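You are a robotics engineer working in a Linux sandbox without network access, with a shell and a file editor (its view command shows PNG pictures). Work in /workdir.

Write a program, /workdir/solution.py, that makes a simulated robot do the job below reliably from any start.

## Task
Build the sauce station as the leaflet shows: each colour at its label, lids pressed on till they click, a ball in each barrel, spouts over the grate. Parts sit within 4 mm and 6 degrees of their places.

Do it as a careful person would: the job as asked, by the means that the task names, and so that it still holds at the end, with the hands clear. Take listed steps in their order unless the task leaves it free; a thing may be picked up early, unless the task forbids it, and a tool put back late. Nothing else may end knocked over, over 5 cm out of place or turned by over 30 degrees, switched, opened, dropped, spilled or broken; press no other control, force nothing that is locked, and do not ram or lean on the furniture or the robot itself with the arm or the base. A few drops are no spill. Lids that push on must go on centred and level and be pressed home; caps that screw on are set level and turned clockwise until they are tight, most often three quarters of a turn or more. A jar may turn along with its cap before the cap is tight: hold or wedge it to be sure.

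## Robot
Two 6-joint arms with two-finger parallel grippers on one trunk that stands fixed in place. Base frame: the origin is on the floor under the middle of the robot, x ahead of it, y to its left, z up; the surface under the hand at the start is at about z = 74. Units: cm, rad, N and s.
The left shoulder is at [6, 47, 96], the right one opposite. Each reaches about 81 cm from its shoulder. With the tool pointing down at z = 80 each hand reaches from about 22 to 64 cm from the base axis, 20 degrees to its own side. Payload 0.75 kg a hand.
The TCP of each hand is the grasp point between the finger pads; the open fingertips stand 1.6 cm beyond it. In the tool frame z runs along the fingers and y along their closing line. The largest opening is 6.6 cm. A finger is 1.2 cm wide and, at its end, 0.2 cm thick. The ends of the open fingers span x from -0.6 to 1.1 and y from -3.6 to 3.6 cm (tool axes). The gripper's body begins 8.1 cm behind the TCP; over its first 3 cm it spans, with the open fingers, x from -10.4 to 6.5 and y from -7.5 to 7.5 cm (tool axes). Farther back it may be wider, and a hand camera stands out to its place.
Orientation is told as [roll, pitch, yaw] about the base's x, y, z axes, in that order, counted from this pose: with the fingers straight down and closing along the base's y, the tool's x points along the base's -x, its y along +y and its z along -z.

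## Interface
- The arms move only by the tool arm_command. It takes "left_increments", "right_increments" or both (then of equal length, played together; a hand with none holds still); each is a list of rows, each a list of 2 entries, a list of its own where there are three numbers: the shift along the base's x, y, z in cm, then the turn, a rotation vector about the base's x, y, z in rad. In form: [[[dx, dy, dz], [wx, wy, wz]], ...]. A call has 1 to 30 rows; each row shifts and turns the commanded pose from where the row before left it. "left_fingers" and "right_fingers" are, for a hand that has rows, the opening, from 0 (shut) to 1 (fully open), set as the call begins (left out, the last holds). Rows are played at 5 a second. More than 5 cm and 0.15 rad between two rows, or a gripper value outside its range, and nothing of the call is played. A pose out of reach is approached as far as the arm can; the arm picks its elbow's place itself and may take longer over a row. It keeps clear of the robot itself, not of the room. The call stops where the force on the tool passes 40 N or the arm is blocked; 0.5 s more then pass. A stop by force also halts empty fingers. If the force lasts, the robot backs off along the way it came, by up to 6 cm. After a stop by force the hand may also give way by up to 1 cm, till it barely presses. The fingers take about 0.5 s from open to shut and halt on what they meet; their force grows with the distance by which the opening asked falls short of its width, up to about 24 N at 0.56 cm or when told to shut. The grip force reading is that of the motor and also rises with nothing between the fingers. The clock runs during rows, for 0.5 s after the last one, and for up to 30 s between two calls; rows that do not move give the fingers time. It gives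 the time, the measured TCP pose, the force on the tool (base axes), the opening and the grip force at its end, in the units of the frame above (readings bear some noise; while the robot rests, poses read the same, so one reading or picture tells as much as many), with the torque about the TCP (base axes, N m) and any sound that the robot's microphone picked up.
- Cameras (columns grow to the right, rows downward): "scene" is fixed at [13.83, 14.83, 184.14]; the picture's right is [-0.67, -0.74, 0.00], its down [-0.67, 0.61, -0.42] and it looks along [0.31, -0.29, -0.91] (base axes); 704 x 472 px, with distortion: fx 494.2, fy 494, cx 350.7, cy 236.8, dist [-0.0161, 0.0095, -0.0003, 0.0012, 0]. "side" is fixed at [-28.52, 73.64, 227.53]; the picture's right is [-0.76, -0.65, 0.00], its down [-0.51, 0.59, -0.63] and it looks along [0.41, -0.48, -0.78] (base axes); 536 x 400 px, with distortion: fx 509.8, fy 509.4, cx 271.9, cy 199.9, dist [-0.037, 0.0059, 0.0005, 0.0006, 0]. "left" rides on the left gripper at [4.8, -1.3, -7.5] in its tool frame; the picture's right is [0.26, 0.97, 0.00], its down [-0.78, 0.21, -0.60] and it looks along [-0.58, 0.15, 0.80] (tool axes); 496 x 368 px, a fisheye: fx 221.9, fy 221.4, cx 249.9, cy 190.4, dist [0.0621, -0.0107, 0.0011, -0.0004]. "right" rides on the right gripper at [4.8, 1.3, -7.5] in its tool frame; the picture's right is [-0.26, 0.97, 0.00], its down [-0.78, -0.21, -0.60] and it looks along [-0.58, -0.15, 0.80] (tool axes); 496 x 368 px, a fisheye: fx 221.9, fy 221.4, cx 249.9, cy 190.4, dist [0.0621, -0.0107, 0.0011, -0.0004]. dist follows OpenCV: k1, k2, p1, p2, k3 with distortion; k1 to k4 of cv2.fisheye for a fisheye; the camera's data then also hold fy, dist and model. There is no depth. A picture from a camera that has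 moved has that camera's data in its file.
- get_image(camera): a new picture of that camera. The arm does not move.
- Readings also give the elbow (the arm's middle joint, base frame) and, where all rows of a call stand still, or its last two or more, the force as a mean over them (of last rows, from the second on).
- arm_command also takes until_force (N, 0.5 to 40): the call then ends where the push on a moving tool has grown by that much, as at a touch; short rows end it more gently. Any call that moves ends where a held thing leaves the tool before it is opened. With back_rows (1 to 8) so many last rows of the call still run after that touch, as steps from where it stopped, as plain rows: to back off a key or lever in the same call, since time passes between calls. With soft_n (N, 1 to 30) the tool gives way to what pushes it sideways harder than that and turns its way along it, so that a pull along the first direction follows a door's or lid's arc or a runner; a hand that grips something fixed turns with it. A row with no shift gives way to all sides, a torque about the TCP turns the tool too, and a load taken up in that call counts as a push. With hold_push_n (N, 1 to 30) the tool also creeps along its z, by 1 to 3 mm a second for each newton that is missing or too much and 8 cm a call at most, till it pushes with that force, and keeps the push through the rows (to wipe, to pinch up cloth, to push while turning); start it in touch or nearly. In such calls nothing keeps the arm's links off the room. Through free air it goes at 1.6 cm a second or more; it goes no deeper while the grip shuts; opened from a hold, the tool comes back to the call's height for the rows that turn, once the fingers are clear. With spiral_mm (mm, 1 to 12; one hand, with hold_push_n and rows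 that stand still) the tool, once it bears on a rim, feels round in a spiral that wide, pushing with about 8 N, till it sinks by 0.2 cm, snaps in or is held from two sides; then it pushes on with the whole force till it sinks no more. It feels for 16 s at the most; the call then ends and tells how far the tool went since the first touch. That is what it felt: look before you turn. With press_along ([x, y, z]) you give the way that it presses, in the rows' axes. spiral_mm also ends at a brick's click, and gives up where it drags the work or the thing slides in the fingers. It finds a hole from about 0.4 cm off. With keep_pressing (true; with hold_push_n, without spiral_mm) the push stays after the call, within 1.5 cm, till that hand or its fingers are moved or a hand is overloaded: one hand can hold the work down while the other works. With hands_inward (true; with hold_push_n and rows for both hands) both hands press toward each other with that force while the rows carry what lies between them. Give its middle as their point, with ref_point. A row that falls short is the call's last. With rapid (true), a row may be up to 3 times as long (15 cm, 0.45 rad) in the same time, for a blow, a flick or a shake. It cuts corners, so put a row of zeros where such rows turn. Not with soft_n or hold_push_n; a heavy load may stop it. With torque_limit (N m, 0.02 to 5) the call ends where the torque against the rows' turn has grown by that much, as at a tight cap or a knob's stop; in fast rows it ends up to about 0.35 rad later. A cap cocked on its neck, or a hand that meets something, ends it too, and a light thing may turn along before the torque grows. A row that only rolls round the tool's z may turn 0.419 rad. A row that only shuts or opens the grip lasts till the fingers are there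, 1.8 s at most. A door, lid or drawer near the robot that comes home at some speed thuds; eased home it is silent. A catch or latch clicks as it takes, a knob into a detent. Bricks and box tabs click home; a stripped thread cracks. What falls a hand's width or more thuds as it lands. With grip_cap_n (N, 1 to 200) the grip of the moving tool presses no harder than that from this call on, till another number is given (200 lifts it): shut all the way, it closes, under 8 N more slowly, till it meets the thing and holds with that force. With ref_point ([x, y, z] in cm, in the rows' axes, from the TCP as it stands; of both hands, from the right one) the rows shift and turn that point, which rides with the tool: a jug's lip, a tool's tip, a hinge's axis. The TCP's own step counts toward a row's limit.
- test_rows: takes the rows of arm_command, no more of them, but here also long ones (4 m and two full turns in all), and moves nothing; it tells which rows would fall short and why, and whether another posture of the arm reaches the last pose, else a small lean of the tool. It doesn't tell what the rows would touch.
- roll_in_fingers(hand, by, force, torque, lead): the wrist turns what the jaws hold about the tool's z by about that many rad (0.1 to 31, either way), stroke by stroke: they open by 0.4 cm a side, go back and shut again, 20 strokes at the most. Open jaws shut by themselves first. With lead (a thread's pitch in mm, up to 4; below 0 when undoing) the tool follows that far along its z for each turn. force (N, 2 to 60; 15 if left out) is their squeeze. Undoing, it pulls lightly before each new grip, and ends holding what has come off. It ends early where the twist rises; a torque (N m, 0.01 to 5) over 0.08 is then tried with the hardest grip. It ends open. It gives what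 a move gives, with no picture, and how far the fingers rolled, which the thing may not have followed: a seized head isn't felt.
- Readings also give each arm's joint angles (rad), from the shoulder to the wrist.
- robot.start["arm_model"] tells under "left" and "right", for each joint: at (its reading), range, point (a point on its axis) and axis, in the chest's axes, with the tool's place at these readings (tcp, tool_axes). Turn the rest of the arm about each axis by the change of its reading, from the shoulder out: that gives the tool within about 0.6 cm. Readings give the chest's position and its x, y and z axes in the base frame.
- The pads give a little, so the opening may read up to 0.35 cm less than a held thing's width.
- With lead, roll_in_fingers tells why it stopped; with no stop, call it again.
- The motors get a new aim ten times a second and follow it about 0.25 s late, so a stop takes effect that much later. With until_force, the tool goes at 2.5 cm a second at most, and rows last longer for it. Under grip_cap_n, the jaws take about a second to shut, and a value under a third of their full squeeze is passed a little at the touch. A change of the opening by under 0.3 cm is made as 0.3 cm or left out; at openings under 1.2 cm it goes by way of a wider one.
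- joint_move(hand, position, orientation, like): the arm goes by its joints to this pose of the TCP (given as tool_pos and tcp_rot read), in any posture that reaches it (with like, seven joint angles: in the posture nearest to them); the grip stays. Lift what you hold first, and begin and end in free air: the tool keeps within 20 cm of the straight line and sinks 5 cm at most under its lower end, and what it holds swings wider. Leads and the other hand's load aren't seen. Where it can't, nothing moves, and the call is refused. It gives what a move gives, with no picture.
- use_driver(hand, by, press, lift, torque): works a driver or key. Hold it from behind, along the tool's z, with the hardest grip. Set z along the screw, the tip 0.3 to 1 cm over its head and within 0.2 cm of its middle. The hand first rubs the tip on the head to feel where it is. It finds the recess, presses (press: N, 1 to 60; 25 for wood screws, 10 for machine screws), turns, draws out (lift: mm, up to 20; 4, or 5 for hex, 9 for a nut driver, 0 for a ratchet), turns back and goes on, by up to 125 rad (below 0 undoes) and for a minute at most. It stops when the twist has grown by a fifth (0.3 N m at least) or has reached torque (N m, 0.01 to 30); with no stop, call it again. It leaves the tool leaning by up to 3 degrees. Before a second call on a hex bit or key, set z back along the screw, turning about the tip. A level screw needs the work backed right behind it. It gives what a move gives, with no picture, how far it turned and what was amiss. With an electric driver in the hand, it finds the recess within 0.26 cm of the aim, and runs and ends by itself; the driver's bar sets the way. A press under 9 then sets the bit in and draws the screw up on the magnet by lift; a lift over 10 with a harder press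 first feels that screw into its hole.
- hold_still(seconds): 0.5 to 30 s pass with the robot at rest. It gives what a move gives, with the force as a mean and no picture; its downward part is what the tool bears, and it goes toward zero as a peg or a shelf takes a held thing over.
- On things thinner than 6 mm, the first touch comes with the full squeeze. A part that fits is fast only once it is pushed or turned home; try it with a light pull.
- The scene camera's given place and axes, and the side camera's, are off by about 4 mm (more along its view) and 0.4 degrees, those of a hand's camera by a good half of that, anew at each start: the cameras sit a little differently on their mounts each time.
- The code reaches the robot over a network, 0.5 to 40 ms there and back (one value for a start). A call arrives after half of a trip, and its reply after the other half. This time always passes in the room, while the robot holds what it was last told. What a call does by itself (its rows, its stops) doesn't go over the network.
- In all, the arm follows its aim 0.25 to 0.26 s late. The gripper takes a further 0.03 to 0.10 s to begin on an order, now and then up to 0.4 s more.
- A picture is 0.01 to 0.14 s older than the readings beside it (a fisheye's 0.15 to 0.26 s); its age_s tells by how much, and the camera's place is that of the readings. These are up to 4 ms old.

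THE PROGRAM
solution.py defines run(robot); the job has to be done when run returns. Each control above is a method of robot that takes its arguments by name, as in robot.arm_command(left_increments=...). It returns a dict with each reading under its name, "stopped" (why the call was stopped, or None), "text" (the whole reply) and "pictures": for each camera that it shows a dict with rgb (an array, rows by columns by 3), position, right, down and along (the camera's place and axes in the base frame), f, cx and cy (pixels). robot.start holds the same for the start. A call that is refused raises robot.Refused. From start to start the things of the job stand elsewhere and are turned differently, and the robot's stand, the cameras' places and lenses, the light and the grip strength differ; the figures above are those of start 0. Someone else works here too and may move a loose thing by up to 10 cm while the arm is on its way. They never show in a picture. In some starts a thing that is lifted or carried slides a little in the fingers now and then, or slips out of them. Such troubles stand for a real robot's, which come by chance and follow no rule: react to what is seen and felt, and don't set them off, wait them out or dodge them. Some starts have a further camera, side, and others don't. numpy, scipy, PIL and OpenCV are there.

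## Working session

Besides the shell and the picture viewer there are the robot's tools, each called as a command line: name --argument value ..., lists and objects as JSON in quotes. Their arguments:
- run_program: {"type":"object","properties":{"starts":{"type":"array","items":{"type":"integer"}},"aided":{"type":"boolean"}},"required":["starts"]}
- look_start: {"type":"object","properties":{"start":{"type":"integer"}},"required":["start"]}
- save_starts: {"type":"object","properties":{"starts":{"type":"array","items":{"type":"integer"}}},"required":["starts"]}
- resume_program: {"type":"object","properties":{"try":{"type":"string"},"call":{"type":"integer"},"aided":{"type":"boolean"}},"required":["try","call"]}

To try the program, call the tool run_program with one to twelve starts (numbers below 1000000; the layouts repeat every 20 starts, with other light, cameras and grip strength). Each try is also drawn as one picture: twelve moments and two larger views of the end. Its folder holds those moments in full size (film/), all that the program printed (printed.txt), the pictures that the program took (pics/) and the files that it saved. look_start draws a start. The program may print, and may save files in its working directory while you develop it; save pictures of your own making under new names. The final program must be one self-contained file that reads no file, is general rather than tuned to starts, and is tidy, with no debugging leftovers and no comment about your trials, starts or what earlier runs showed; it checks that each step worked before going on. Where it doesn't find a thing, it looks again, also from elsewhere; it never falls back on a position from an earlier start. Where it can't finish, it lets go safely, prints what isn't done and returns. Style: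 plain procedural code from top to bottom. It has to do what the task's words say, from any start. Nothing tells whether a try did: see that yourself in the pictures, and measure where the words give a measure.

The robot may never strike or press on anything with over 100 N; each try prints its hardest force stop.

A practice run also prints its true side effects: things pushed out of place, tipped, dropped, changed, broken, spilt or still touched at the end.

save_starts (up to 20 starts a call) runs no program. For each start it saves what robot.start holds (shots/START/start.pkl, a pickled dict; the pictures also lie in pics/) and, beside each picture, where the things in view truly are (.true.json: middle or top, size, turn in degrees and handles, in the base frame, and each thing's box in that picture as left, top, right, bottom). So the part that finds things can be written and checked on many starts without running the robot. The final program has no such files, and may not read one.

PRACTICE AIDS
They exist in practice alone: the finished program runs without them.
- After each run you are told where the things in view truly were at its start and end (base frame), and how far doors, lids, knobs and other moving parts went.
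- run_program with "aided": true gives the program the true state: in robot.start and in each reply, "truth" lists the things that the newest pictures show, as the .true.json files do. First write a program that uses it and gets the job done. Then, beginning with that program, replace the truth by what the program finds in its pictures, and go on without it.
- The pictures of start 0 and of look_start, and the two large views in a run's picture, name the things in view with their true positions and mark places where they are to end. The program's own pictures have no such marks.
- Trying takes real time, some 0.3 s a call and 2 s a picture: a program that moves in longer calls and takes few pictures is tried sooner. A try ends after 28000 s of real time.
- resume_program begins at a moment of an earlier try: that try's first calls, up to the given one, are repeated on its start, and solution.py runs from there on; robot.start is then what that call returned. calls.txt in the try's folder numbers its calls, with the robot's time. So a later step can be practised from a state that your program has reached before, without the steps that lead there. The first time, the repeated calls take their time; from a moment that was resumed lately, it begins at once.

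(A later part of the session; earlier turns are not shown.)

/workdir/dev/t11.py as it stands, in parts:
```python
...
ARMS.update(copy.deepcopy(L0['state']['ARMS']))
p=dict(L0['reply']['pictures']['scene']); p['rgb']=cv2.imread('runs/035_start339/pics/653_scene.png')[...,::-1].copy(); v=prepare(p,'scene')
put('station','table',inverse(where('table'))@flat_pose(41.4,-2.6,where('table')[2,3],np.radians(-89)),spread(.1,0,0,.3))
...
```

View /workdir/tmp/a.png

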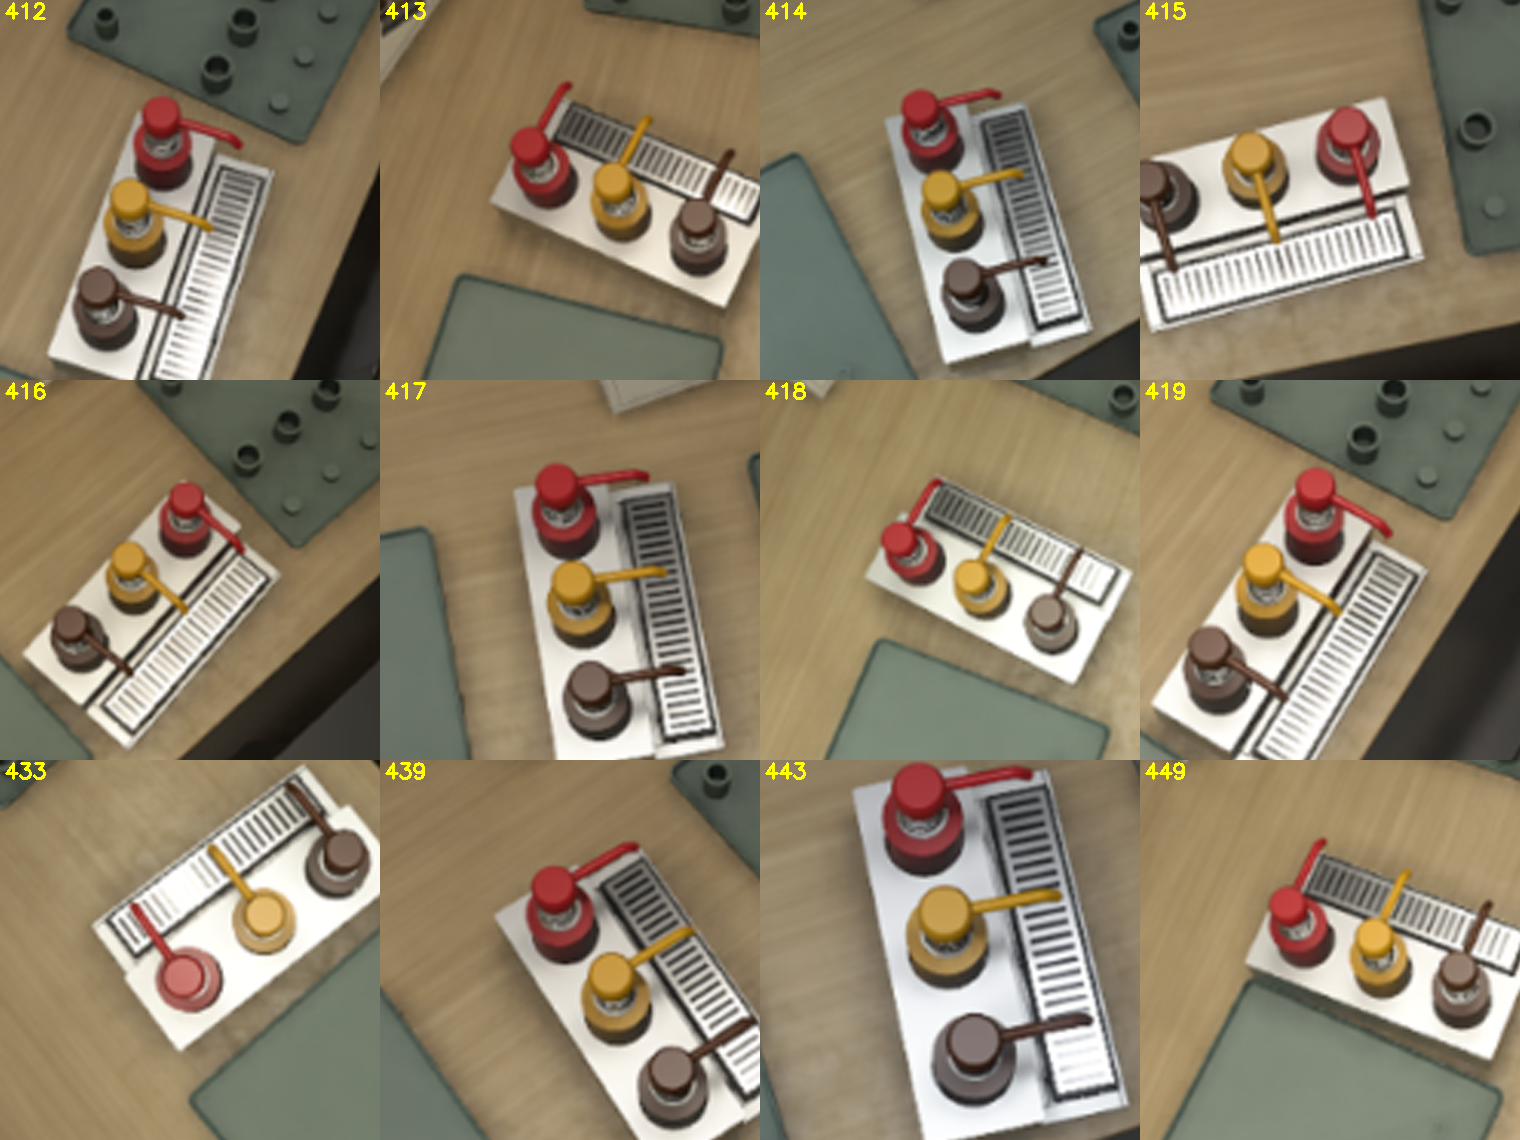

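View /workdir/tmp/b.png

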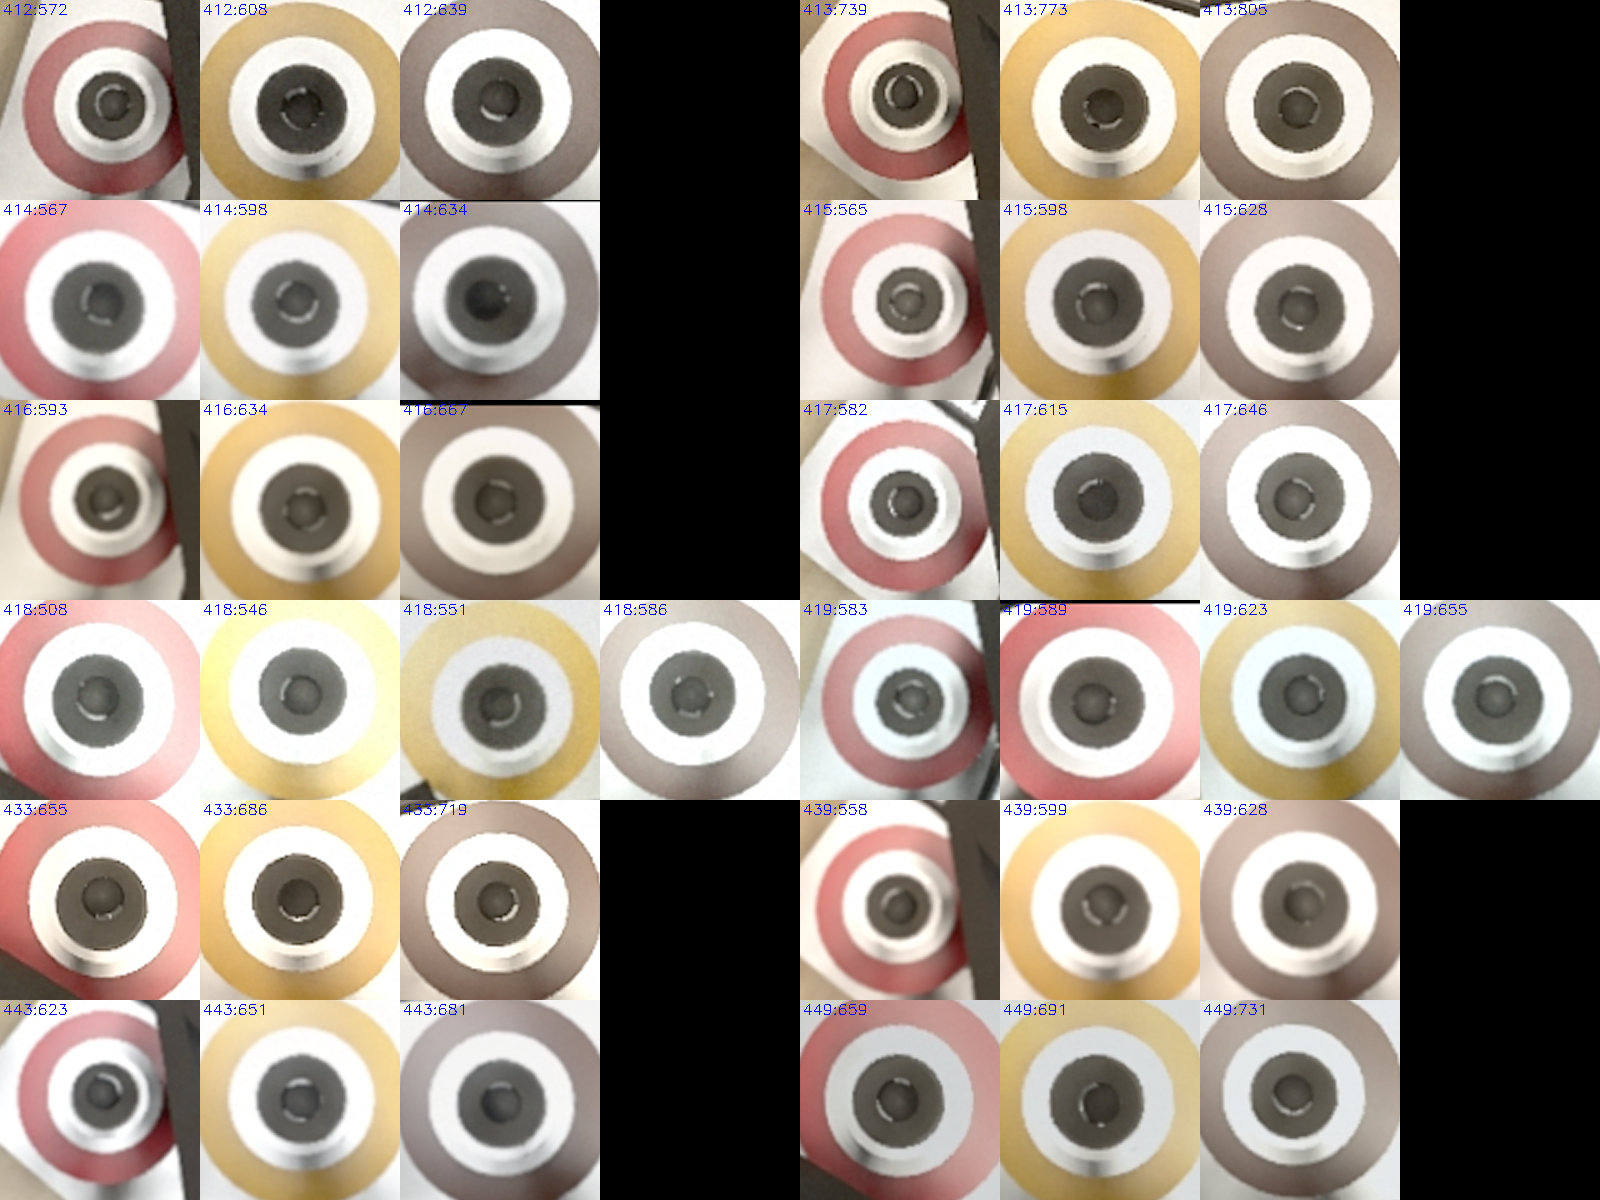

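```bash
cd /workdir && for d in runs/04[45]_*; do echo $d $(ls $d/pics/*scene.png | sed 's/.*\///; s/_scene.png//' | sort -n | tr '\n' ' ') "|" $(grep -v -E "s (joint_move|arm_command|get_image)$" $d/calls.txt | head -3); done; cat src/h_slide.py
```

```text
runs/044_start400 000 008 076 120 236 382 490 599 689 |
runs/044_start401 000 008 053 111 238 387 527 639 781 |
runs/044_start402 000 009 162 199 312 457 562 667 770 |
runs/044_start403 000 009 121 170 189 330 451 559 672 760 |
runs/044_start404 000 009 150 196 313 439 546 656 768 |
runs/044_start405 000 009 071 138 273 418 550 657 780 |
runs/044_start406 000 008 106 147 256 393 487 605 718 |
runs/044_start407 000 008 144 190 309 433 538 647 742 |
runs/044_start408 000 008 054 098 206 332 449 549 649 |
runs/044_start409 000 008 236 279 382 522 540 678 793 886 |
runs/044_start410 000 008 054 100 253 412 513 634 750 |
runs/044_start411 000 008 054 099 236 372 479 590 687 |
runs/045_start412 000 009 073 151 267 407 524 643 759 |
runs/045_start413 000 008 234 290 420 586 705 810 913 |
runs/045_start414 000 008 076 130 247 414 530 639 742 |
runs/045_start415 000 008 156 193 302 442 532 633 728 |
runs/045_start416 000 008 152 187 323 453 558 672 770 |
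runs/045_start417 000 008 074 124 262 422 547 651 760 |
runs/045_start418 000 009 054 102 218 346 471 591 698 |
runs/045_start419 000 008 092 145 273 417 551 659 777 |
runs/045_start433 000 008 225 278 391 522 621 723 827 |
runs/045_start439 000 008 096 141 275 424 523 633 747 |
runs/045_start443 000 009 142 187 321 448 581 685 786 |
runs/045_start449 000 008 214 253 358 499 624 735 838 |


# ---------------------------------------------------------------- sliding the station within reach of both arms

# Places on the table are complex numbers here, and the station's turn is a unit complex number.
HOLES = np.array([(hole - 1) * HOLE_PITCH + 1j * HOLE_Y for hole in range(3)])
OUTLINE = np.array([x + 1j * y for x in np.linspace(-BLOCK_X, BLOCK_X, 5) for y in (APRON_FRONT, BLOCK_BACK)])
BALANCE, FRICTION_RADIUS = 2j, 11.0
PEG, PEG_DEPTH, PEG_PLAY, EASY_REACH, PEG_REACH = np.array([0.3, 0, 0.3]), 1.2, 1.7, 64.0, 69.0
# The shut fingers catch in one of the three holes or, to draw the station forwards only, behind the front lip of its recess.
CATCHES = np.r_[HOLES, HOLES.real + 1j * (RECESS_FRONT + PEG_PLAY + 0.5)]


def flat(name):
    frame = where(name)
    return complex(*frame[:2, 3]), np.exp(1j * yaw_of(frame))


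def reach_of(hand, places):
    return abs(places - complex(*SHOULDER[hand][:2]))


def dragged(place, turn, peg, shift):
    """Where the station gets to when a point of it is drawn a short way."""
    lever = turn * (peg - BALANCE)
    after = turn * np.exp(1j * (lever.conj() * shift).imag / (FRICTION_RADIUS ** 2 + abs(lever) ** 2))
    return place + (turn - after) * peg + shift, after


def room_round(place, turn):
    """How far the station is from the trays, and from the table's near edge, which runs just before them."""
    points, room, edge = place[:, None] + turn[:, None] * OUTLINE, 99.0, 99.0
    for tray, left, right, near, far in (("jar tray", -JAR_TRAY_X, JAR_TRAY_X, JAR_TRAY_NEAR, JAR_TRAY_FAR),
                                         ("pump tray", PUMP_TRAY_LEFT, PUMP_TRAY_RIGHT, PUMP_TRAY_NEAR, PUMP_TRAY_FAR)):
        origin, axis = flat(tray)
        local = (points - origin) / axis
        room = np.minimum(room, np.max([left - local.real, local.real - right, near - local.imag, local.imag - far], 0).min(1))
        edge = min(edge, (origin + axis * ((left + right) / 2 + 1j * near)).real - 1.5)
    return room, points.real.min(1) - edge


def awkwardness(place, turn):
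    """How badly a place of the station suits the work of both arms."""
    holes = place[:, None] + turn[:, None] * HOLES
    room, edge = room_round(place, turn)
    stretch = np.array([reach_of("left", holes).max(1) - 68.5, reach_of("right", holes).max(1) - 65.5])
    excess = [*stretch, 0.25 * (abs(np.angle(turn * np.exp(0.75j), deg=True)) - 40), 1.5 * (0.5 - room), -1.5 * edge]
    return (np.hypot(np.maximum(excess, 0), 1.5) - 1.5).sum(0) + 0.4 * (np.clip(stretch - 4, 0, 5) ** 2).sum(0)


def plan_strokes(failed, margin, gain):
    """The first of the strokes that best bring the station into reach, as (catch, shift); None if none gains this much."""
    place, turn = (np.array([part]) for part in flat("station"))
    spent, first, best = np.zeros(1), None, (awkwardness(place, turn)[0] - gain, None)
    least_room = min(margin, room_round(place, turn)[0][0] - 0.2)
    ways = np.exp(2j * np.pi * np.arange(20) / 20)
    for _ in range(6):
        source, catch, way = (part.ravel() for part in np.meshgrid(range(len(place)), range(len(CATCHES)), ways))
        source, catch, way = (part[(catch < 3) | ((way / turn[source]).imag < -0.85)] for part in (source, catch, way))
        place, turn, spent, ends = place[source], turn[source], spent[source] + np.where(catch < 3, 0.7, 1.2), []
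        needed, usable = {hand: reach_of(hand, place + turn * CATCHES[catch]) for hand in HANDS}, True
        for length in range(1, 15):
            for spot, direction in failed:
                spent = spent + 0.5 * (abs(place + turn * CATCHES[catch] - spot) < 5) * ((way / direction).real > 0.85)
            place, turn = dragged(place, turn, CATCHES[catch], way)
            room, edge = room_round(place, turn)
            needed = {hand: np.maximum(needed[hand], reach_of(hand, place + turn * CATCHES[catch])) for hand in HANDS}
            reach, usable = np.minimum(*needed.values()), usable & (room > least_room) & (edge > -3.5)
            keep, effort = usable & (reach < PEG_REACH), 0.03 * length + 0.3 * np.maximum(reach - EASY_REACH, 0)
            if length in (2, 3, 5, 7, 10, 14):
                stroke = np.c_[catch, length * way] if first is None else first[source]
                ends.append((place[keep], turn[keep], (spent + effort)[keep], stroke[keep]))
        place, turn, spent, first = (np.concatenate(part) for part in zip(*ends))
        if not len(place):
            break
        cost = spent + awkwardness(place, turn)
        order = np.argsort(cost)
        cells = np.c_[np.round(place[order] / 2), np.round(np.angle(turn[order]) / 0.12)]
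        order = order[np.sort(np.unique(np.c_[cells.real, cells.imag], axis=0, return_index=True)[1])[:70]]
        if cost[order[0]] < best[0]:
            best = (cost[order[0]], (int(first[order[0], 0].real), first[order[0], 1]))
        place, turn, spent, first = place[order], turn[order], spent[order], first[order]
    return best[1]


def peg_posture(hand, point, way, lean):
    """The posture with the shut fingers at a point; as far as the arm's reach allows, their tips lean ahead along the way."""
    azimuth = bearing(hand, point)
    outward, aside, _ = np.clip(2 * spin(2, -azimuth) @ way, -1, 1)
    for tilt in np.arange(lean * (0.75 if outward > 0 else 0.45) * outward, 0.9, 0.02):
        turn = tool_turn(azimuth, tilt, lean * aside)
        joints = joints_for(hand, pose(point - turn @ PEG, turn))
        if joints is not None and joints[2] > JOINT_LOW[2] + 0.15:
            return joints
    raise Mishap("the station is out of reach")


def choose_lean(hand, points, way, leans):
    """The first of these leans at which the shut fingers pass the points with the hand clear of all but the station."""
    for lean in leans:
        gaps = clearances(hand, [peg_posture(hand, point, way, lean) for point in points], 0)
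        room = min(gap.min() for name, gap in gaps.items() if name != "station")
        if room > (0.2 if lean == leans[-1] else 0.8):
            return lean
    raise Mishap("there is no room to slide the station")


def pull(robot, hand, start, way, lengths, lean, press):
    """Leads the fingers along a line; the soft joints' aims lead by a level pull that grows with what they fall short."""
    arm, force = ARMS[hand], 6 * way - (0, 0, press)
    for length in [*lengths[1:], lengths[-1], lengths[-1], lengths[-1]]:
        wanted = peg_posture(hand, start + length * way, way, lean)
        aim = wanted + joint_torques(hand, wanted, start + length * way, force) / STIFFNESS
        aim -= expected_lag(hand, wanted, np.sign(wanted - arm["joints"]))
        play(robot, hand, np.linspace(arm["aim"], aim, 7)[1:], rest=1)
        short = start + length * way - apply(where(hand), PEG)
        force = force + 3.5 * short * (1, 1, 0) * (length > PEG_PLAY)
        note("drag", length, short, force, arm["force"])  #dev
        if np.hypot(*force[:2]) > 28 or not -1.5 < short[2] < 1.1 or length == lengths[-1] and short @ way < 0.5:
            break
    play(robot, hand, np.linspace(arm["aim"], arm["joints"] - expected_lag(hand, arm["joints"], np.zeros(6)), 5)[1:])


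def drag(robot, hand, catch, shift):
    """Puts the shut fingers into a catch of the station and draws it along."""
    height = BLOCK_TOP - PEG_DEPTH if catch < 3 else RECESS_FLOOR + FINGERTIP - PEG[2]
    inside = np.array([CATCHES[catch].real, CATCHES[catch].imag, height])
    start, way = apply(where("station"), inside), np.array([shift.real, shift.imag, 0]) / abs(shift)
    lengths = np.linspace(0, abs(shift) + PEG_PLAY, 3 + int(abs(shift) / 2))
    travel(robot, OTHER[hand], home(OTHER[hand]), FULL_WIDTH)
    lean = choose_lean(hand, start + np.outer(lengths, way), way, (0.48, 0.3, 0) if catch < 3 else (0.3, 0))
    travel(robot, hand, peg_posture(hand, start + (0, 0, 9), way, lean), FULL_WIDTH)
    expect(shows(look(robot, hand), "station"), "the station is not where it was")
    start = apply(where("station"), inside)
    for lifts, width in (((8, 7, 6, 5.5, 5), 0), ((4, 3, 2, 1.2, 0.5, 0), None)):
        follow(robot, hand, [peg_posture(hand, start + (0, 0, lift), way, lean) for lift in lifts], width)
    with suppress(Mishap):
        pull(robot, hand, start, way, lengths, lean, 0 if catch < 3 else 8)
    end = apply(where(hand), PEG)
    place, turn = flat("station")
    for _ in range(10):
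        place, turn = dragged(place, turn, CATCHES[catch], complex(*(end - start - PEG_PLAY * way)[:2]) / 10)
    put("station", "table", flat_pose(place.real, place.imag, 0, np.angle(turn)), spread(1.0, 0, 0, 5))
    note("dragged", hand, catch, np.round(shift, 1), lean, end - start - PEG_PLAY * way, np.round(place, 1), np.angle(turn, deg=True))  #dev
    retreat = ((0.4, 0), (0.8, 0.3), (1.1, 1), (1.2, 2), (1.2, 3.5), (1.2, 5), (1.2, 6.5), (1.2, 8))
    follow(robot, hand, [peg_posture(hand, end - back * way + (0, 0, lift), way, lean) for back, lift in retreat], free=False)


def find_station(robot, hand):
    """Looks at the station from a hand and, where that does not show it, from the scene camera."""
    for eye in (hand, OTHER[hand], hand):
        view = show(robot, eye, apply(where("station"), [(0, 0, BLOCK_TOP)]), 0.9, 24)
        if view and not shows(view, "station") and search(view, "station", where("station")[:3, 3], 12, 0.42):
            observe(view)
        if view and shows(view, "station"):
            note("station", match(view, "station"), np.round(flat("station")[0], 1), np.angle(flat("station")[1], deg=True))  #dev
            return
        search(overview(robot), "station", where("station")[:3, 3], 20, 0.3)
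    raise Mishap("the station cannot be found")


def bring_station_near(robot):
    """Slides the station stroke by stroke, and shuns the strokes that got it nowhere."""
    failed = []
    find_station(robot, "right")
    for _ in range(30):
        stroke = plan_strokes(failed, 0.6, 0) or plan_strokes(failed, -0.2, 4)
        if stroke is None:
            break
        (place, turn), (catch, shift) = flat("station"), stroke
        spot = place + turn * CATCHES[catch]
        hand = min(HANDS, key=lambda hand: reach_of(hand, spot + np.array([0, shift])).max())
        try:
            drag(robot, hand, catch, shift)
        except Mishap as mishap:
            note("MISHAP", mishap)  #dev
            rise(robot, hand, 6)
            unsettle("station")
        find_station(robot, hand)
        place, turn = flat("station")
        if abs(place + turn * CATCHES[catch] - spot) < min(0.5 * abs(shift), 2.5):
            note("failed stroke")  #dev
            failed.append((place + turn * CATCHES[catch], shift / abs(shift)))
    note("slid", awkwardness(*(np.array([part]) for part in flat("station")))[0])  #dev
```

```bash
cd /workdir && cat > tmp/m.py <<'EOF'
import cv2,glob,numpy as np
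ims=[]
for d,lo,hi in(('044_start403',170,205),('044_start409',522,556)):
    fs=[f for f in sorted(glob.glob(f'runs/{d}/pics/*.png')) if lo<=int(f.split('/')[-1].split('_')[0])<=hi][:12]
    row=[]
    for f in fs:
        im=cv2.resize(cv2.imread(f),(400,290),interpolation=cv2.INTER_AREA); cv2.putText(im,d[-3:]+' '+f.split('/')[-1][:-4],(4,18),0,.6,(0,255,255),2); row.append(im)
    while len(row)%4: row.append(np.zeros_like(row[0]))
    ims+=row
cv2.imwrite('tmp/a.png',np.vstack([np.hstack(ims[i:i+4]) for i in range(0,len(ims),4)]))
EOF
./py tmp/m.py
```

```text
(no output)
```

View /workdir/tmp/a.png

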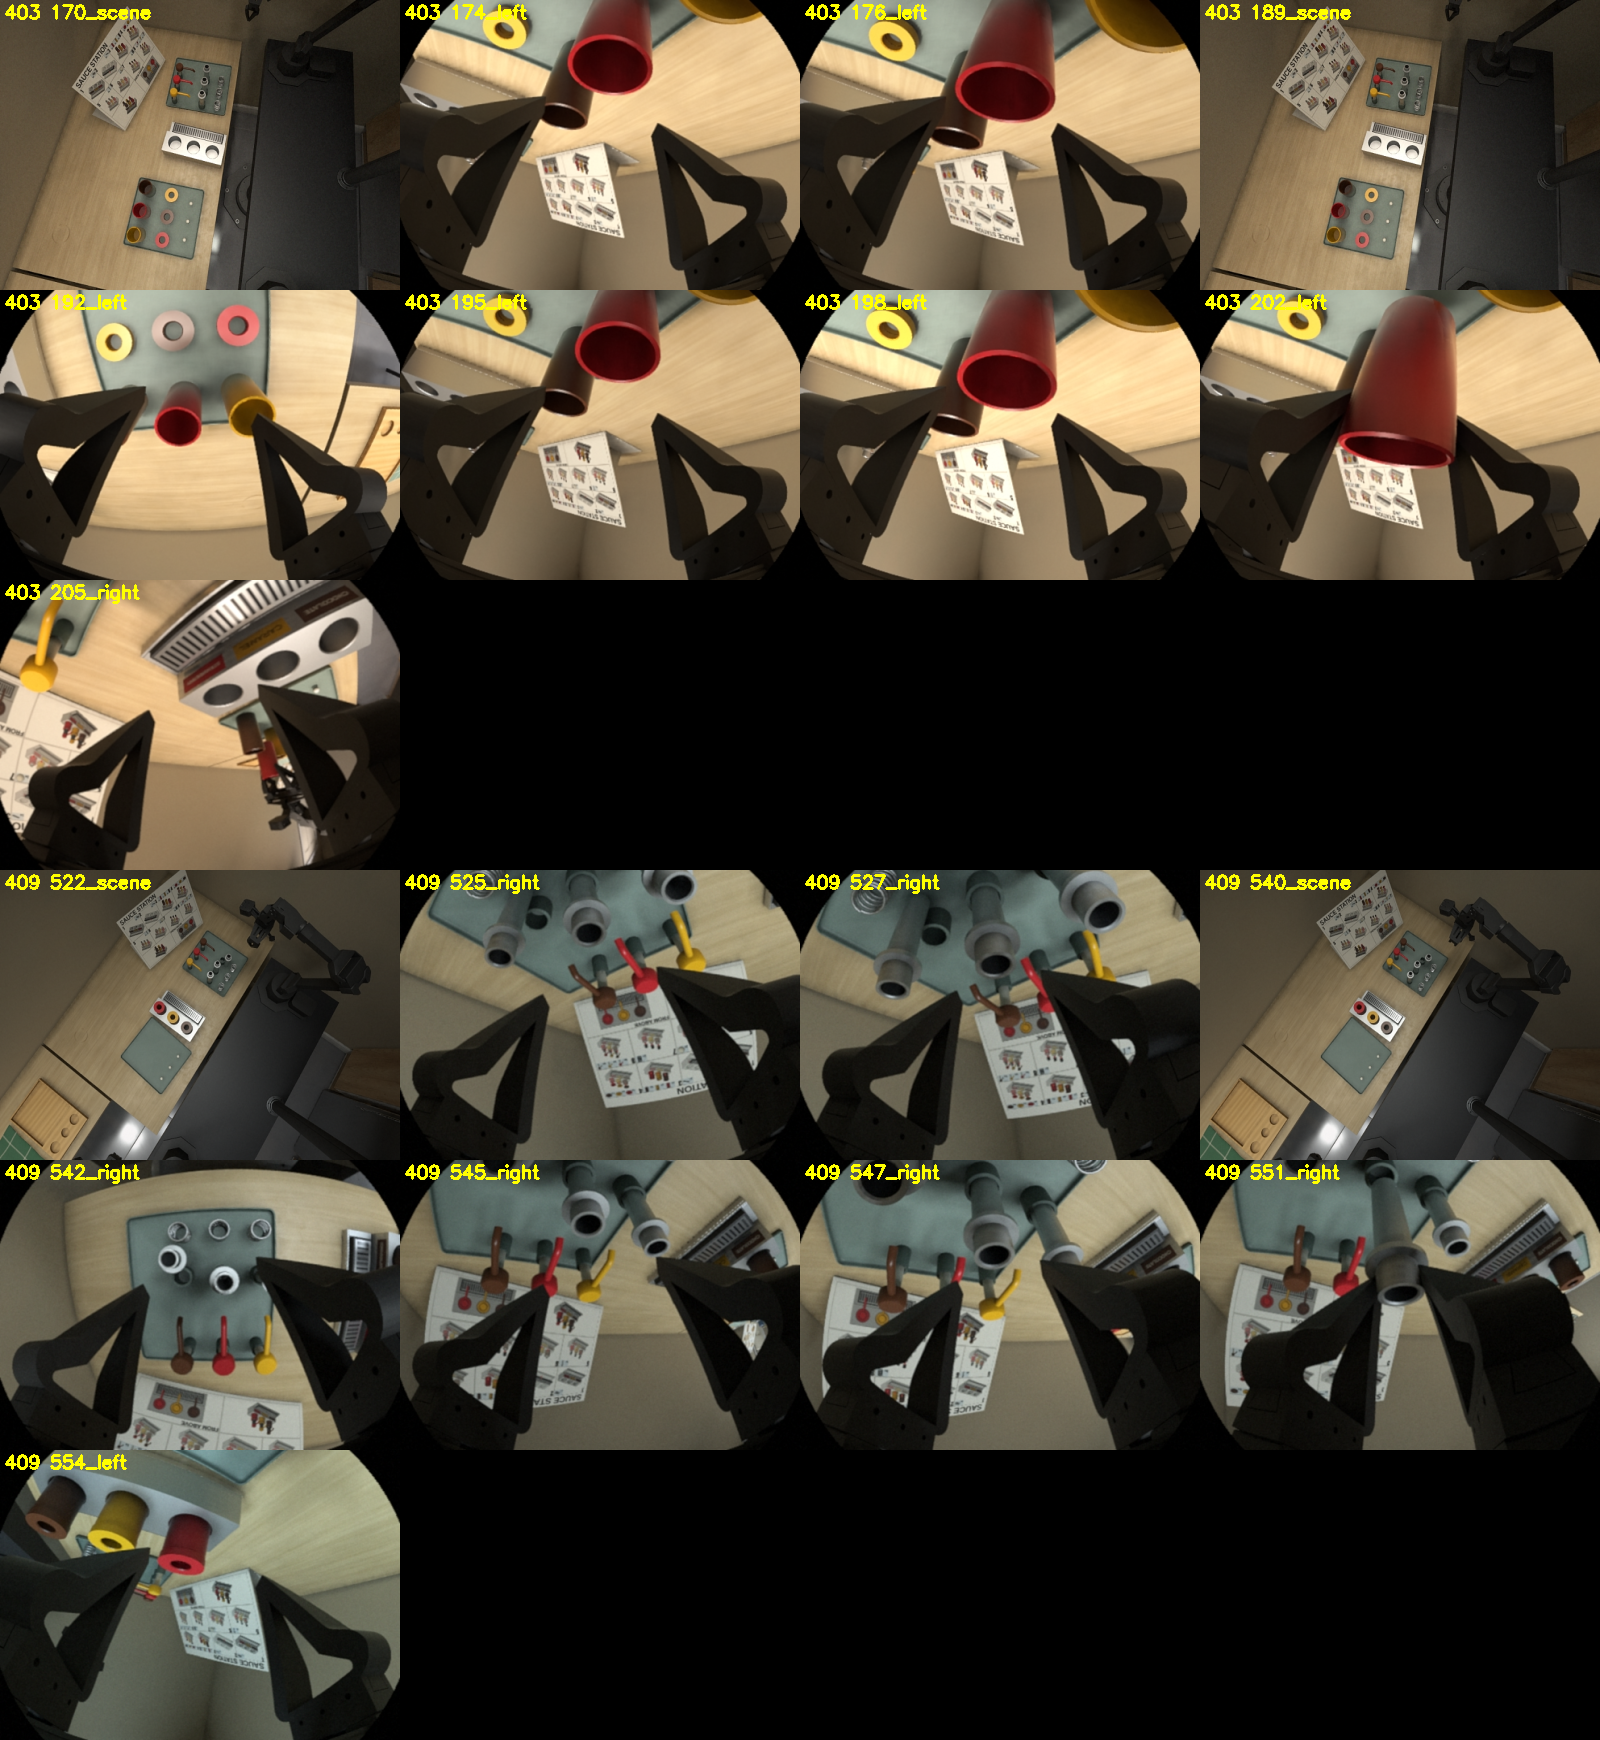

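```bash
cd /workdir && cmp solution.py tmp/sol_044.py && sed -n 176,190p runs/044_start403/calls.txt && sed -n 527,541p runs/044_start409/calls.txt && cat > solution.py <<'EOF'
def run(robot):
    print(robot.start.get("stopped"), {k: v for k, v in robot.start.items() if "width" in k})
EOF
```

```text
176 403.8 s arm_command
177 405.0 s arm_command
178 406.1 s arm_command
179 406.1 s get_image
180 406.4 s get_image
181 407.8 s arm_command
182 409.0 s arm_command
183 410.1 s arm_command
184 411.3 s arm_command
185 412.4 s arm_command
186 412.5 s get_image
187 412.8 s get_image
188 414.2 s arm_command
189 415.4 s arm_command
190 416.5 s arm_command
527 1008.4 s get_image
528 1008.7 s get_image
529 1010.6 s arm_command
530 1010.6 s get_image
531 1014.2 s arm_command
532 1014.3 s get_image
533 1016.5 s arm_command
534 1018.4 s arm_command
535 1019.9 s arm_command
536 1019.9 s get_image
537 1020.3 s get_image
538 1028.9 s arm_command
539 1030.8 s arm_command
540 1031.6 s joint_move
541 1031.6 s get_image
```

```bash
cd /workdir && cat > tmp/m.py <<'EOF'
import glob
for d,want in(('044_start403',(176,189)),('044_start409',(527,540)),('045_start413',(234,)),('045_start433',(225,)),('045_start443',(142,))):
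    L=[l.split() for l in open(f'runs/{d}/calls.txt')]; g=[int(l[0]) for l in L if l[-1]=='get_image']
    p=sorted(int(f.split('/')[-1].split('_')[0]) for f in glob.glob(f'runs/{d}/pics/*.png') if '/000_' not in f)
    c=[g[p.index(w)] for w in want]; print(d,len(g),len(p),c)
    if len(c)>1: print([' '.join(l) for l in L[c[0]-1:c[1]]])
EOF
./py tmp/m.py
```

```text
044_start403 289 289 [142, 154]
['142 332.6 s get_image', '143 334.8 s arm_command', '144 336.7 s arm_command', '145 339.0 s arm_command', '146 339.8 s joint_move', '147 340.5 s joint_move', '148 341.9 s arm_command', '149 343.6 s arm_command', '150 345.4 s arm_command', '151 351.9 s arm_command', '152 353.3 s arm_command', '153 354.8 s arm_command', '154 354.9 s get_image']
044_start409 293 293 [476, 489]
['476 916.7 s get_image', '477 918.8 s arm_command', '478 920.0 s arm_command', '479 921.9 s arm_command', '480 924.1 s arm_command', '481 924.8 s joint_move', '482 925.5 s joint_move', '483 926.8 s arm_command', '484 928.5 s arm_command', '485 929.9 s arm_command', '486 931.6 s arm_command', '487 933.1 s arm_command', '488 938.9 s arm_command', '489 938.9 s get_image']
045_start413 306 306 [195]
045_start433 281 281 [188]
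045_start443 281 281 [110]
```

resume_program --try "044_start403" --call 145

```text
start 403: the program ran to its end; ended at 339 s after 0 calls; force stops 0; side effects: none; picture: runs/046_start403/film.png
truly, at the start (base frame, cm): sauce station middle [53.5, -4.0, 77.3], turned 84.0 degrees; brown sauce jar middle [60.5, 18.4, 79.4], turned -90.0 degrees; pump barrel middle [44.9, -24.5, 80.4], turned -90.0 degrees; valve ball middle [41.5, 34.1, 75.2], turned -90.0 degrees; pump spring middle [37.4, -25.0, 76.6], turned -90.0 degrees; brown plunger middle [55.6, -37.6, 79.1], turned -90.0 degrees; yellow sauce jar middle [60.5, 35.8, 79.4], turned -90.0 degrees; pump barrel middle [45.0, -31.1, 80.4], turned -90.0 degrees; valve ball middle [41.5, 27.1, 75.2], turned -90.0 degrees; pump spring middle [37.5, -31.4, 76.6], turned -90.0 degrees; yellow plunger middle [55.5, -24.4, 79.1], turned -90.0 degrees; red sauce jar middle [60.5, 27.1, 79.4], turned -90.0 degrees; pump barrel middle [45.0, -37.7, 80.4], turned -90.0 degrees; valve ball middle [41.5, 20.1, 75.2], turned -90.0 degrees; pump spring middle [37.5, -37.8, 76.6], turned -90.0 degrees; red plunger middle [55.6, -31.0, 79.1], turned -90.0 degrees
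truly, at the end (base frame, cm): sauce station middle [44.4, -4.9, 77.3], turned -3.0 degrees; brown sauce jar middle [60.5, 18.4, 79.4], turned -90.0 degrees; pump barrel middle [44.9, -24.2, 80.4], turned -88.0 degrees; valve ball middle [41.5, 34.1, 75.2], turned -90.0 degrees; pump spring middle [37.4, -24.7, 76.6], turned -89.0 degrees; brown plunger middle [55.6, -37.3, 79.0], turned -89.0 degrees; yellow sauce jar middle [60.5, 35.8, 79.4], turned -90.0 degrees; pump barrel middle [45.0, -30.7, 80.4], turned -89.0 degrees; valve ball middle [41.5, 27.1, 75.2], turned -90.0 degrees; pump spring middle [37.5, -31.1, 76.6], turned -89.0 degrees; yellow plunger middle [55.5, -24.1, 79.0], turned -89.0 degrees; red sauce jar middle [61.1, 27.3, 79.4], turned -81.0 degrees; pump barrel middle [45.0, -37.3, 80.4], turned -89.0 degrees; valve ball middle [41.5, 20.1, 75.2], turned -90.0 degrees; pump spring middle [37.5, -37.5, 76.6], turned -89.0 degrees; red plunger middle [55.6, -30.7, 79.0], turned -89.0 degrees
stopped in row 7 (left hand): the held thing left the tool; the commanded pose is now the measured one {'left_gripper_width': 0.0, 'right_gripper_width': 6.59}
```

resume_program --try "044_start409" --call 480

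```text
start 409: the program ran to its end; ended at 924 s after 0 calls; force stops 0; side effects: none; picture: runs/047_start409/film.png
truly, at the start (base frame, cm): sauce station middle [41.9, -14.2, 77.3], turned 166.0 degrees; brown sauce jar middle [51.0, 6.3, 79.4], turned -95.0 degrees; pump barrel middle [40.0, -33.1, 80.4], turned -90.0 degrees; valve ball middle [33.3, 23.5, 75.2], turned -95.0 degrees; pump spring middle [32.5, -33.6, 76.6], turned -90.0 degrees; brown plunger middle [50.6, -46.4, 79.1], turned -90.0 degrees; yellow sauce jar middle [52.4, 23.7, 79.4], turned -95.0 degrees; pump barrel middle [40.0, -39.7, 80.4], turned -90.0 degrees; valve ball middle [32.7, 16.5, 75.2], turned -95.0 degrees; pump spring middle [32.5, -40.0, 76.6], turned -90.0 degrees; yellow plunger middle [50.7, -33.2, 79.1], turned -90.0 degrees; red sauce jar middle [51.7, 15.0, 79.4], turned -95.0 degrees; pump barrel middle [36.9, -46.0, 80.4], turned -93.0 degrees; valve ball middle [32.2, 9.5, 75.2], turned -95.0 degrees; pump spring middle [32.4, -46.4, 76.6], turned -90.0 degrees; red plunger middle [50.6, -39.8, 79.1], turned -90.0 degrees
truly, at the end (base frame, cm): sauce station middle [44.1, -7.8, 77.3], turned 0.0 degrees; brown sauce jar middle [35.6, -4.7, 80.2], turned -111.0 degrees; pump barrel middle [40.1, -33.3, 80.4], turned -90.0 degrees; valve ball middle [33.3, 23.5, 75.2], turned -95.0 degrees; pump spring middle [32.6, -33.8, 76.6], turned -90.0 degrees; brown plunger middle [50.6, -46.6, 79.0], turned -90.0 degrees; yellow sauce jar middle [44.2, -4.7, 80.2], turned -109.0 degrees; pump barrel middle [40.0, -39.9, 80.4], turned -95.0 degrees; valve ball middle [32.7, 16.5, 75.2], turned -95.0 degrees; pump spring middle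 [32.5, -40.2, 76.6], turned -90.0 degrees; yellow plunger middle [50.7, -33.4, 79.0], turned -90.0 degrees; red sauce jar middle [52.7, -4.7, 80.2], turned -70.0 degrees; pump barrel middle [37.0, -46.2, 80.4], turned -93.0 degrees; valve ball middle [32.2, 9.5, 75.2], turned -95.0 degrees; pump spring middle [32.5, -46.6, 76.6], turned -90.0 degrees; red plunger middle [50.6, -40.0, 79.0], turned -90.0 degrees
stopped in row 6 (right hand): the held thing left the tool; the commanded pose is now the measured one {'left_gripper_width': 3.91, 'right_gripper_width': 0.0}
```

resume_program --try "045_start413" --call 195

```text
start 413: the program ran to its end; ended at 427 s after 0 calls; force stops 1, the hardest at 40 N; side effects: none; picture: runs/048_start413/film.png
truly, at the start (base frame, cm): sauce station middle [42.3, -17.1, 77.3], turned 167.0 degrees; brown sauce jar middle [50.5, 6.8, 79.4], turned -90.0 degrees; pump barrel middle [35.4, -36.2, 80.4], turned -86.0 degrees; valve ball middle [31.4, 22.4, 75.2], turned -90.0 degrees; pump spring middle [27.9, -37.3, 76.6], turned -86.0 degrees; brown plunger middle [47.0, -48.6, 79.1], turned -86.0 degrees; yellow sauce jar middle [50.4, 24.2, 79.4], turned -90.0 degrees; pump barrel middle [35.9, -42.8, 80.4], turned -86.0 degrees; valve ball middle [31.5, 15.4, 75.2], turned -90.0 degrees; pump spring middle [28.4, -43.7, 76.6], turned -86.0 degrees; yellow plunger middle [46.0, -35.4, 79.1], turned -86.0 degrees; red sauce jar middle [50.5, 15.5, 79.4], turned -90.0 degrees; pump barrel middle [36.4, -49.4, 80.4], turned -86.0 degrees; valve ball middle [31.5, 8.4, 75.2], turned -90.0 degrees; pump spring middle [28.9, -50.1, 76.6], turned -86.0 degrees; red plunger middle [46.5, -42.0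, 79.1], turned -86.0 degrees
truly, at the end (base frame, cm): sauce station middle [39.4, -10.1, 77.3], turned -10.0 degrees; brown sauce jar middle [50.5, 6.8, 79.4], turned -90.0 degrees; pump barrel middle [35.4, -36.2, 80.4], turned -86.0 degrees; valve ball middle [31.4, 22.4, 75.2], turned -90.0 degrees; pump spring middle [27.9, -37.3, 76.6], turned -86.0 degrees; brown plunger middle [47.0, -48.6, 79.1], turned -86.0 degrees; yellow sauce jar middle [50.4, 24.2, 79.4], turned -90.0 degrees; pump barrel middle [35.9, -42.8, 80.4], turned -86.0 degrees; valve ball middle [31.5, 15.4, 75.2], turned -90.0 degrees; pump spring middle [28.4, -43.7, 76.6], turned -86.0 degrees; yellow plunger middle [46.0, -35.4, 79.1], turned -86.0 degrees; red sauce jar middle [50.5, 15.5, 79.4], turned -90.0 degrees; pump barrel middle [36.4, -49.4, 80.4], turned -86.0 degrees; valve ball middle [31.5, 8.4, 75.2], turned -90.0 degrees; pump spring middle [28.9, -50.1, 76.6], turned -86.0 degrees; red plunger middle [46.5, -42.0, 79.1], turned -86.0 degrees
None {'left_gripper_width': 6.6, 'right_gripper_width': 6.6}
```

resume_program --try "045_start433" --call 188

```text
start 433: the program ran to its end; ended at 408 s after 0 calls; force stops 1, the hardest at 40 N; side effects: none; picture: runs/049_start433/film.png
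truly, at the start (base frame, cm): sauce station middle [42.3, -17.1, 77.3], turned 167.0 degrees; brown sauce jar middle [50.5, 6.8, 79.4], turned -90.0 degrees; pump barrel middle [35.4, -36.2, 80.4], turned -86.0 degrees; valve ball middle [31.4, 22.5, 75.2], turned -90.0 degrees; pump spring middle [27.9, -37.3, 76.6], turned -86.0 degrees; brown plunger middle [47.0, -48.6, 79.1], turned -86.0 degrees; yellow sauce jar middle [50.4, 24.2, 79.4], turned -90.0 degrees; pump barrel middle [35.9, -42.8, 80.4], turned -86.0 degrees; valve ball middle [31.5, 15.5, 75.2], turned -90.0 degrees; pump spring middle [28.4, -43.7, 76.6], turned -86.0 degrees; yellow plunger middle [46.0, -35.4, 79.1], turned -86.0 degrees; red sauce jar middle [50.5, 15.5, 79.4], turned -90.0 degrees; pump barrel middle [36.4, -49.4, 80.4], turned -86.0 degrees; valve ball middle [31.5, 8.5, 75.2], turned -90.0 degrees; pump spring middle [28.9, -50.0, 76.6], turned -86.0 degrees; red plunger middle [46.5, -42.0, 79.1], turned -86.0 degrees
truly, at the end (base frame, cm): sauce station middle [39.6, -8.5, 77.3], turned -3.0 degrees; brown sauce jar middle [50.5, 6.8, 79.4], turned -90.0 degrees; pump barrel middle [35.4, -36.2, 80.4], turned -86.0 degrees; valve ball middle [31.4, 22.5, 75.2], turned -90.0 degrees; pump spring middle [27.9, -37.3, 76.6], turned -86.0 degrees; brown plunger middle [47.0, -48.6, 79.1], turned -86.0 degrees; yellow sauce jar middle [50.4, 24.2, 79.4], turned -90.0 degrees; pump barrel middle [35.9, -42.8, 80.4], turned -86.0 degrees; valve ball middle [31.5, 15.5, 75.2], turned -90.0 degrees; pump spring middle [28.4, -43.7, 76.6], turned -86.0 degrees; yellow plunger middle [46.0, -35.4, 79.1], turned -86.0 degrees; red sauce jar middle [50.5, 15.5, 79.4],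 turned -90.0 degrees; pump barrel middle [36.4, -49.4, 80.4], turned -86.0 degrees; valve ball middle [31.5, 8.5, 75.2], turned -90.0 degrees; pump spring middle [28.9, -50.0, 76.6], turned -86.0 degrees; red plunger middle [46.5, -42.0, 79.1], turned -86.0 degrees
None {'left_gripper_width': 6.61, 'right_gripper_width': 6.57}
```

resume_program --try "045_start443" --call 110

```text
start 443: the program ran to its end; ended at 280 s after 0 calls; force stops 1, the hardest at 40 N; side effects: none; picture: runs/050_start443/film.png
truly, at the start (base frame, cm): sauce station middle [53.5, -4.0, 77.3], turned 84.0 degrees; brown sauce jar middle [60.5, 18.4, 79.4], turned -90.0 degrees; pump barrel middle [44.9, -24.5, 80.4], turned -90.0 degrees; valve ball middle [41.5, 34.1, 75.2], turned -90.0 degrees; pump spring middle [37.4, -25.0, 76.6], turned -90.0 degrees; brown plunger middle [55.6, -37.6, 79.1], turned -90.0 degrees; yellow sauce jar middle [60.5, 35.8, 79.4], turned -90.0 degrees; pump barrel middle [45.0, -31.1, 80.4], turned -90.0 degrees; valve ball middle [41.5, 27.1, 75.2], turned -90.0 degrees; pump spring middle [37.5, -31.4, 76.6], turned -90.0 degrees; yellow plunger middle [55.5, -24.4, 79.1], turned -90.0 degrees; red sauce jar middle [60.5, 27.1, 79.4], turned -90.0 degrees; pump barrel middle [45.0, -37.7, 80.4], turned -90.0 degrees; valve ball middle [41.5, 20.1, 75.2], turned -90.0 degrees; pump spring middle [37.5, -37.8, 76.6], turned -90.0 degrees; red plunger middle [55.6, -31.0, 79.1], turned -90.0 degrees
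truly, at the end (base frame, cm): sauce station middle [45.6, -5.0, 77.3], turned -7.0 degrees; brown sauce jar middle [60.5, 18.4, 79.4], turned -90.0 degrees; pump barrel middle [44.9, -24.5, 80.4], turned -90.0 degrees; valve ball middle [41.5, 34.1, 75.2], turned -90.0 degrees; pump spring middle [37.4, -25.0, 76.6], turned -90.0 degrees; brown plunger middle [55.6, -37.6, 79.1], turned -90.0 degrees; yellow sauce jar middle [60.5, 35.8, 79.4], turned -90.0 degrees; pump barrel middle [45.0, -31.1, 80.4], turned -90.0 degrees; valve ball middle [41.5, 27.1, 75.2], turned -90.0 degrees; pump spring middle [37.5, -31.4, 76.6], turned -90.0 degrees; yellow plunger middle [55.5, -24.4, 79.1], turned -90.0 degrees; red sauce jar middle [60.5, 27.1, 79.4], turned -90.0 degrees; pump barrel middle [45.0, -37.7, 80.4], turned -90.0 degrees; valve ball middle [41.5, 20.1, 75.2], turned -90.0 degrees; pump spring middle [37.5, -37.8, 76.6], turned -90.0 degrees; red plunger middle [55.6, -31.0, 79.1], turned -90.0 degrees
None {'left_gripper_width': 6.6, 'right_gripper_width': 6.57}
```

```bash
cd /workdir && cp tmp/sol_044.py solution.py && cmp solution.py runs/045_start449/solution.py && cmp solution.py runs/044_start400/solution.py && echo identical to tested file; sed -n 1,30p solution.py; grep -n -i -E "open\(|pickle|json|truth|imread|imwrite|np\.load|#dev|\bnote\(|start [0-9]|trial|debug|earlier run|TODO" solution.py; python - <<'EOF'
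import ast,re
src=open('/workdir/solution.py').read(); t=ast.parse(src)
names=[n.name for n in t.body if isinstance(n,ast.FunctionDef)]
for n in t.body:
    if isinstance(n,ast.Assign):
        names+=[x.id for tg in n.targets for x in ast.walk(tg) if isinstance(x,ast.Name)]
    if isinstance(n,(ast.Import,ast.ImportFrom)): names+=[a.asname or a.name for a in n.names]
print('unused:',[n for n in names if len(re.findall(r'\b'+re.escape(n)+r'\b',src))<2], 'classes:',[n.name for n in t.body if isinstance(n,ast.ClassDef)])
EOF
```

```text
identical to tested file
"""Builds the sauce station: grate, jars, lids, barrels, balls, springs and plungers.

One Kalman filter holds the arms' errors, the cameras' places and the poses of all things; it is
fed by fitting the things' edges in the pictures. Lengths are in cm, angles in rad unless said.
"""
from contextlib import suppress
from itertools import permutations, product

import cv2
import numpy as np
from scipy.spatial.distance import cdist
from scipy.spatial.transform import Rotation

HANDS = ("left", "right")
OTHER = {"left": "right", "right": "left"}
TABLE_Z = 74.0
RANDOM = np.random.default_rng(0)


# ---------------------------------------------------------------- poses

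def spin(axis, angle):
    c, s = np.cos(angle), np.sin(angle)
    i, j = (axis + 1) % 3, (axis + 2) % 3
    turn = np.eye(3)
    turn[i, i], turn[i, j], turn[j, i], turn[j, j] = c, -s, s, c
    return turn


def pose(place=(0, 0, 0), turn=np.eye(3)):
unused: ['run'] classes: ['Mishap']
```

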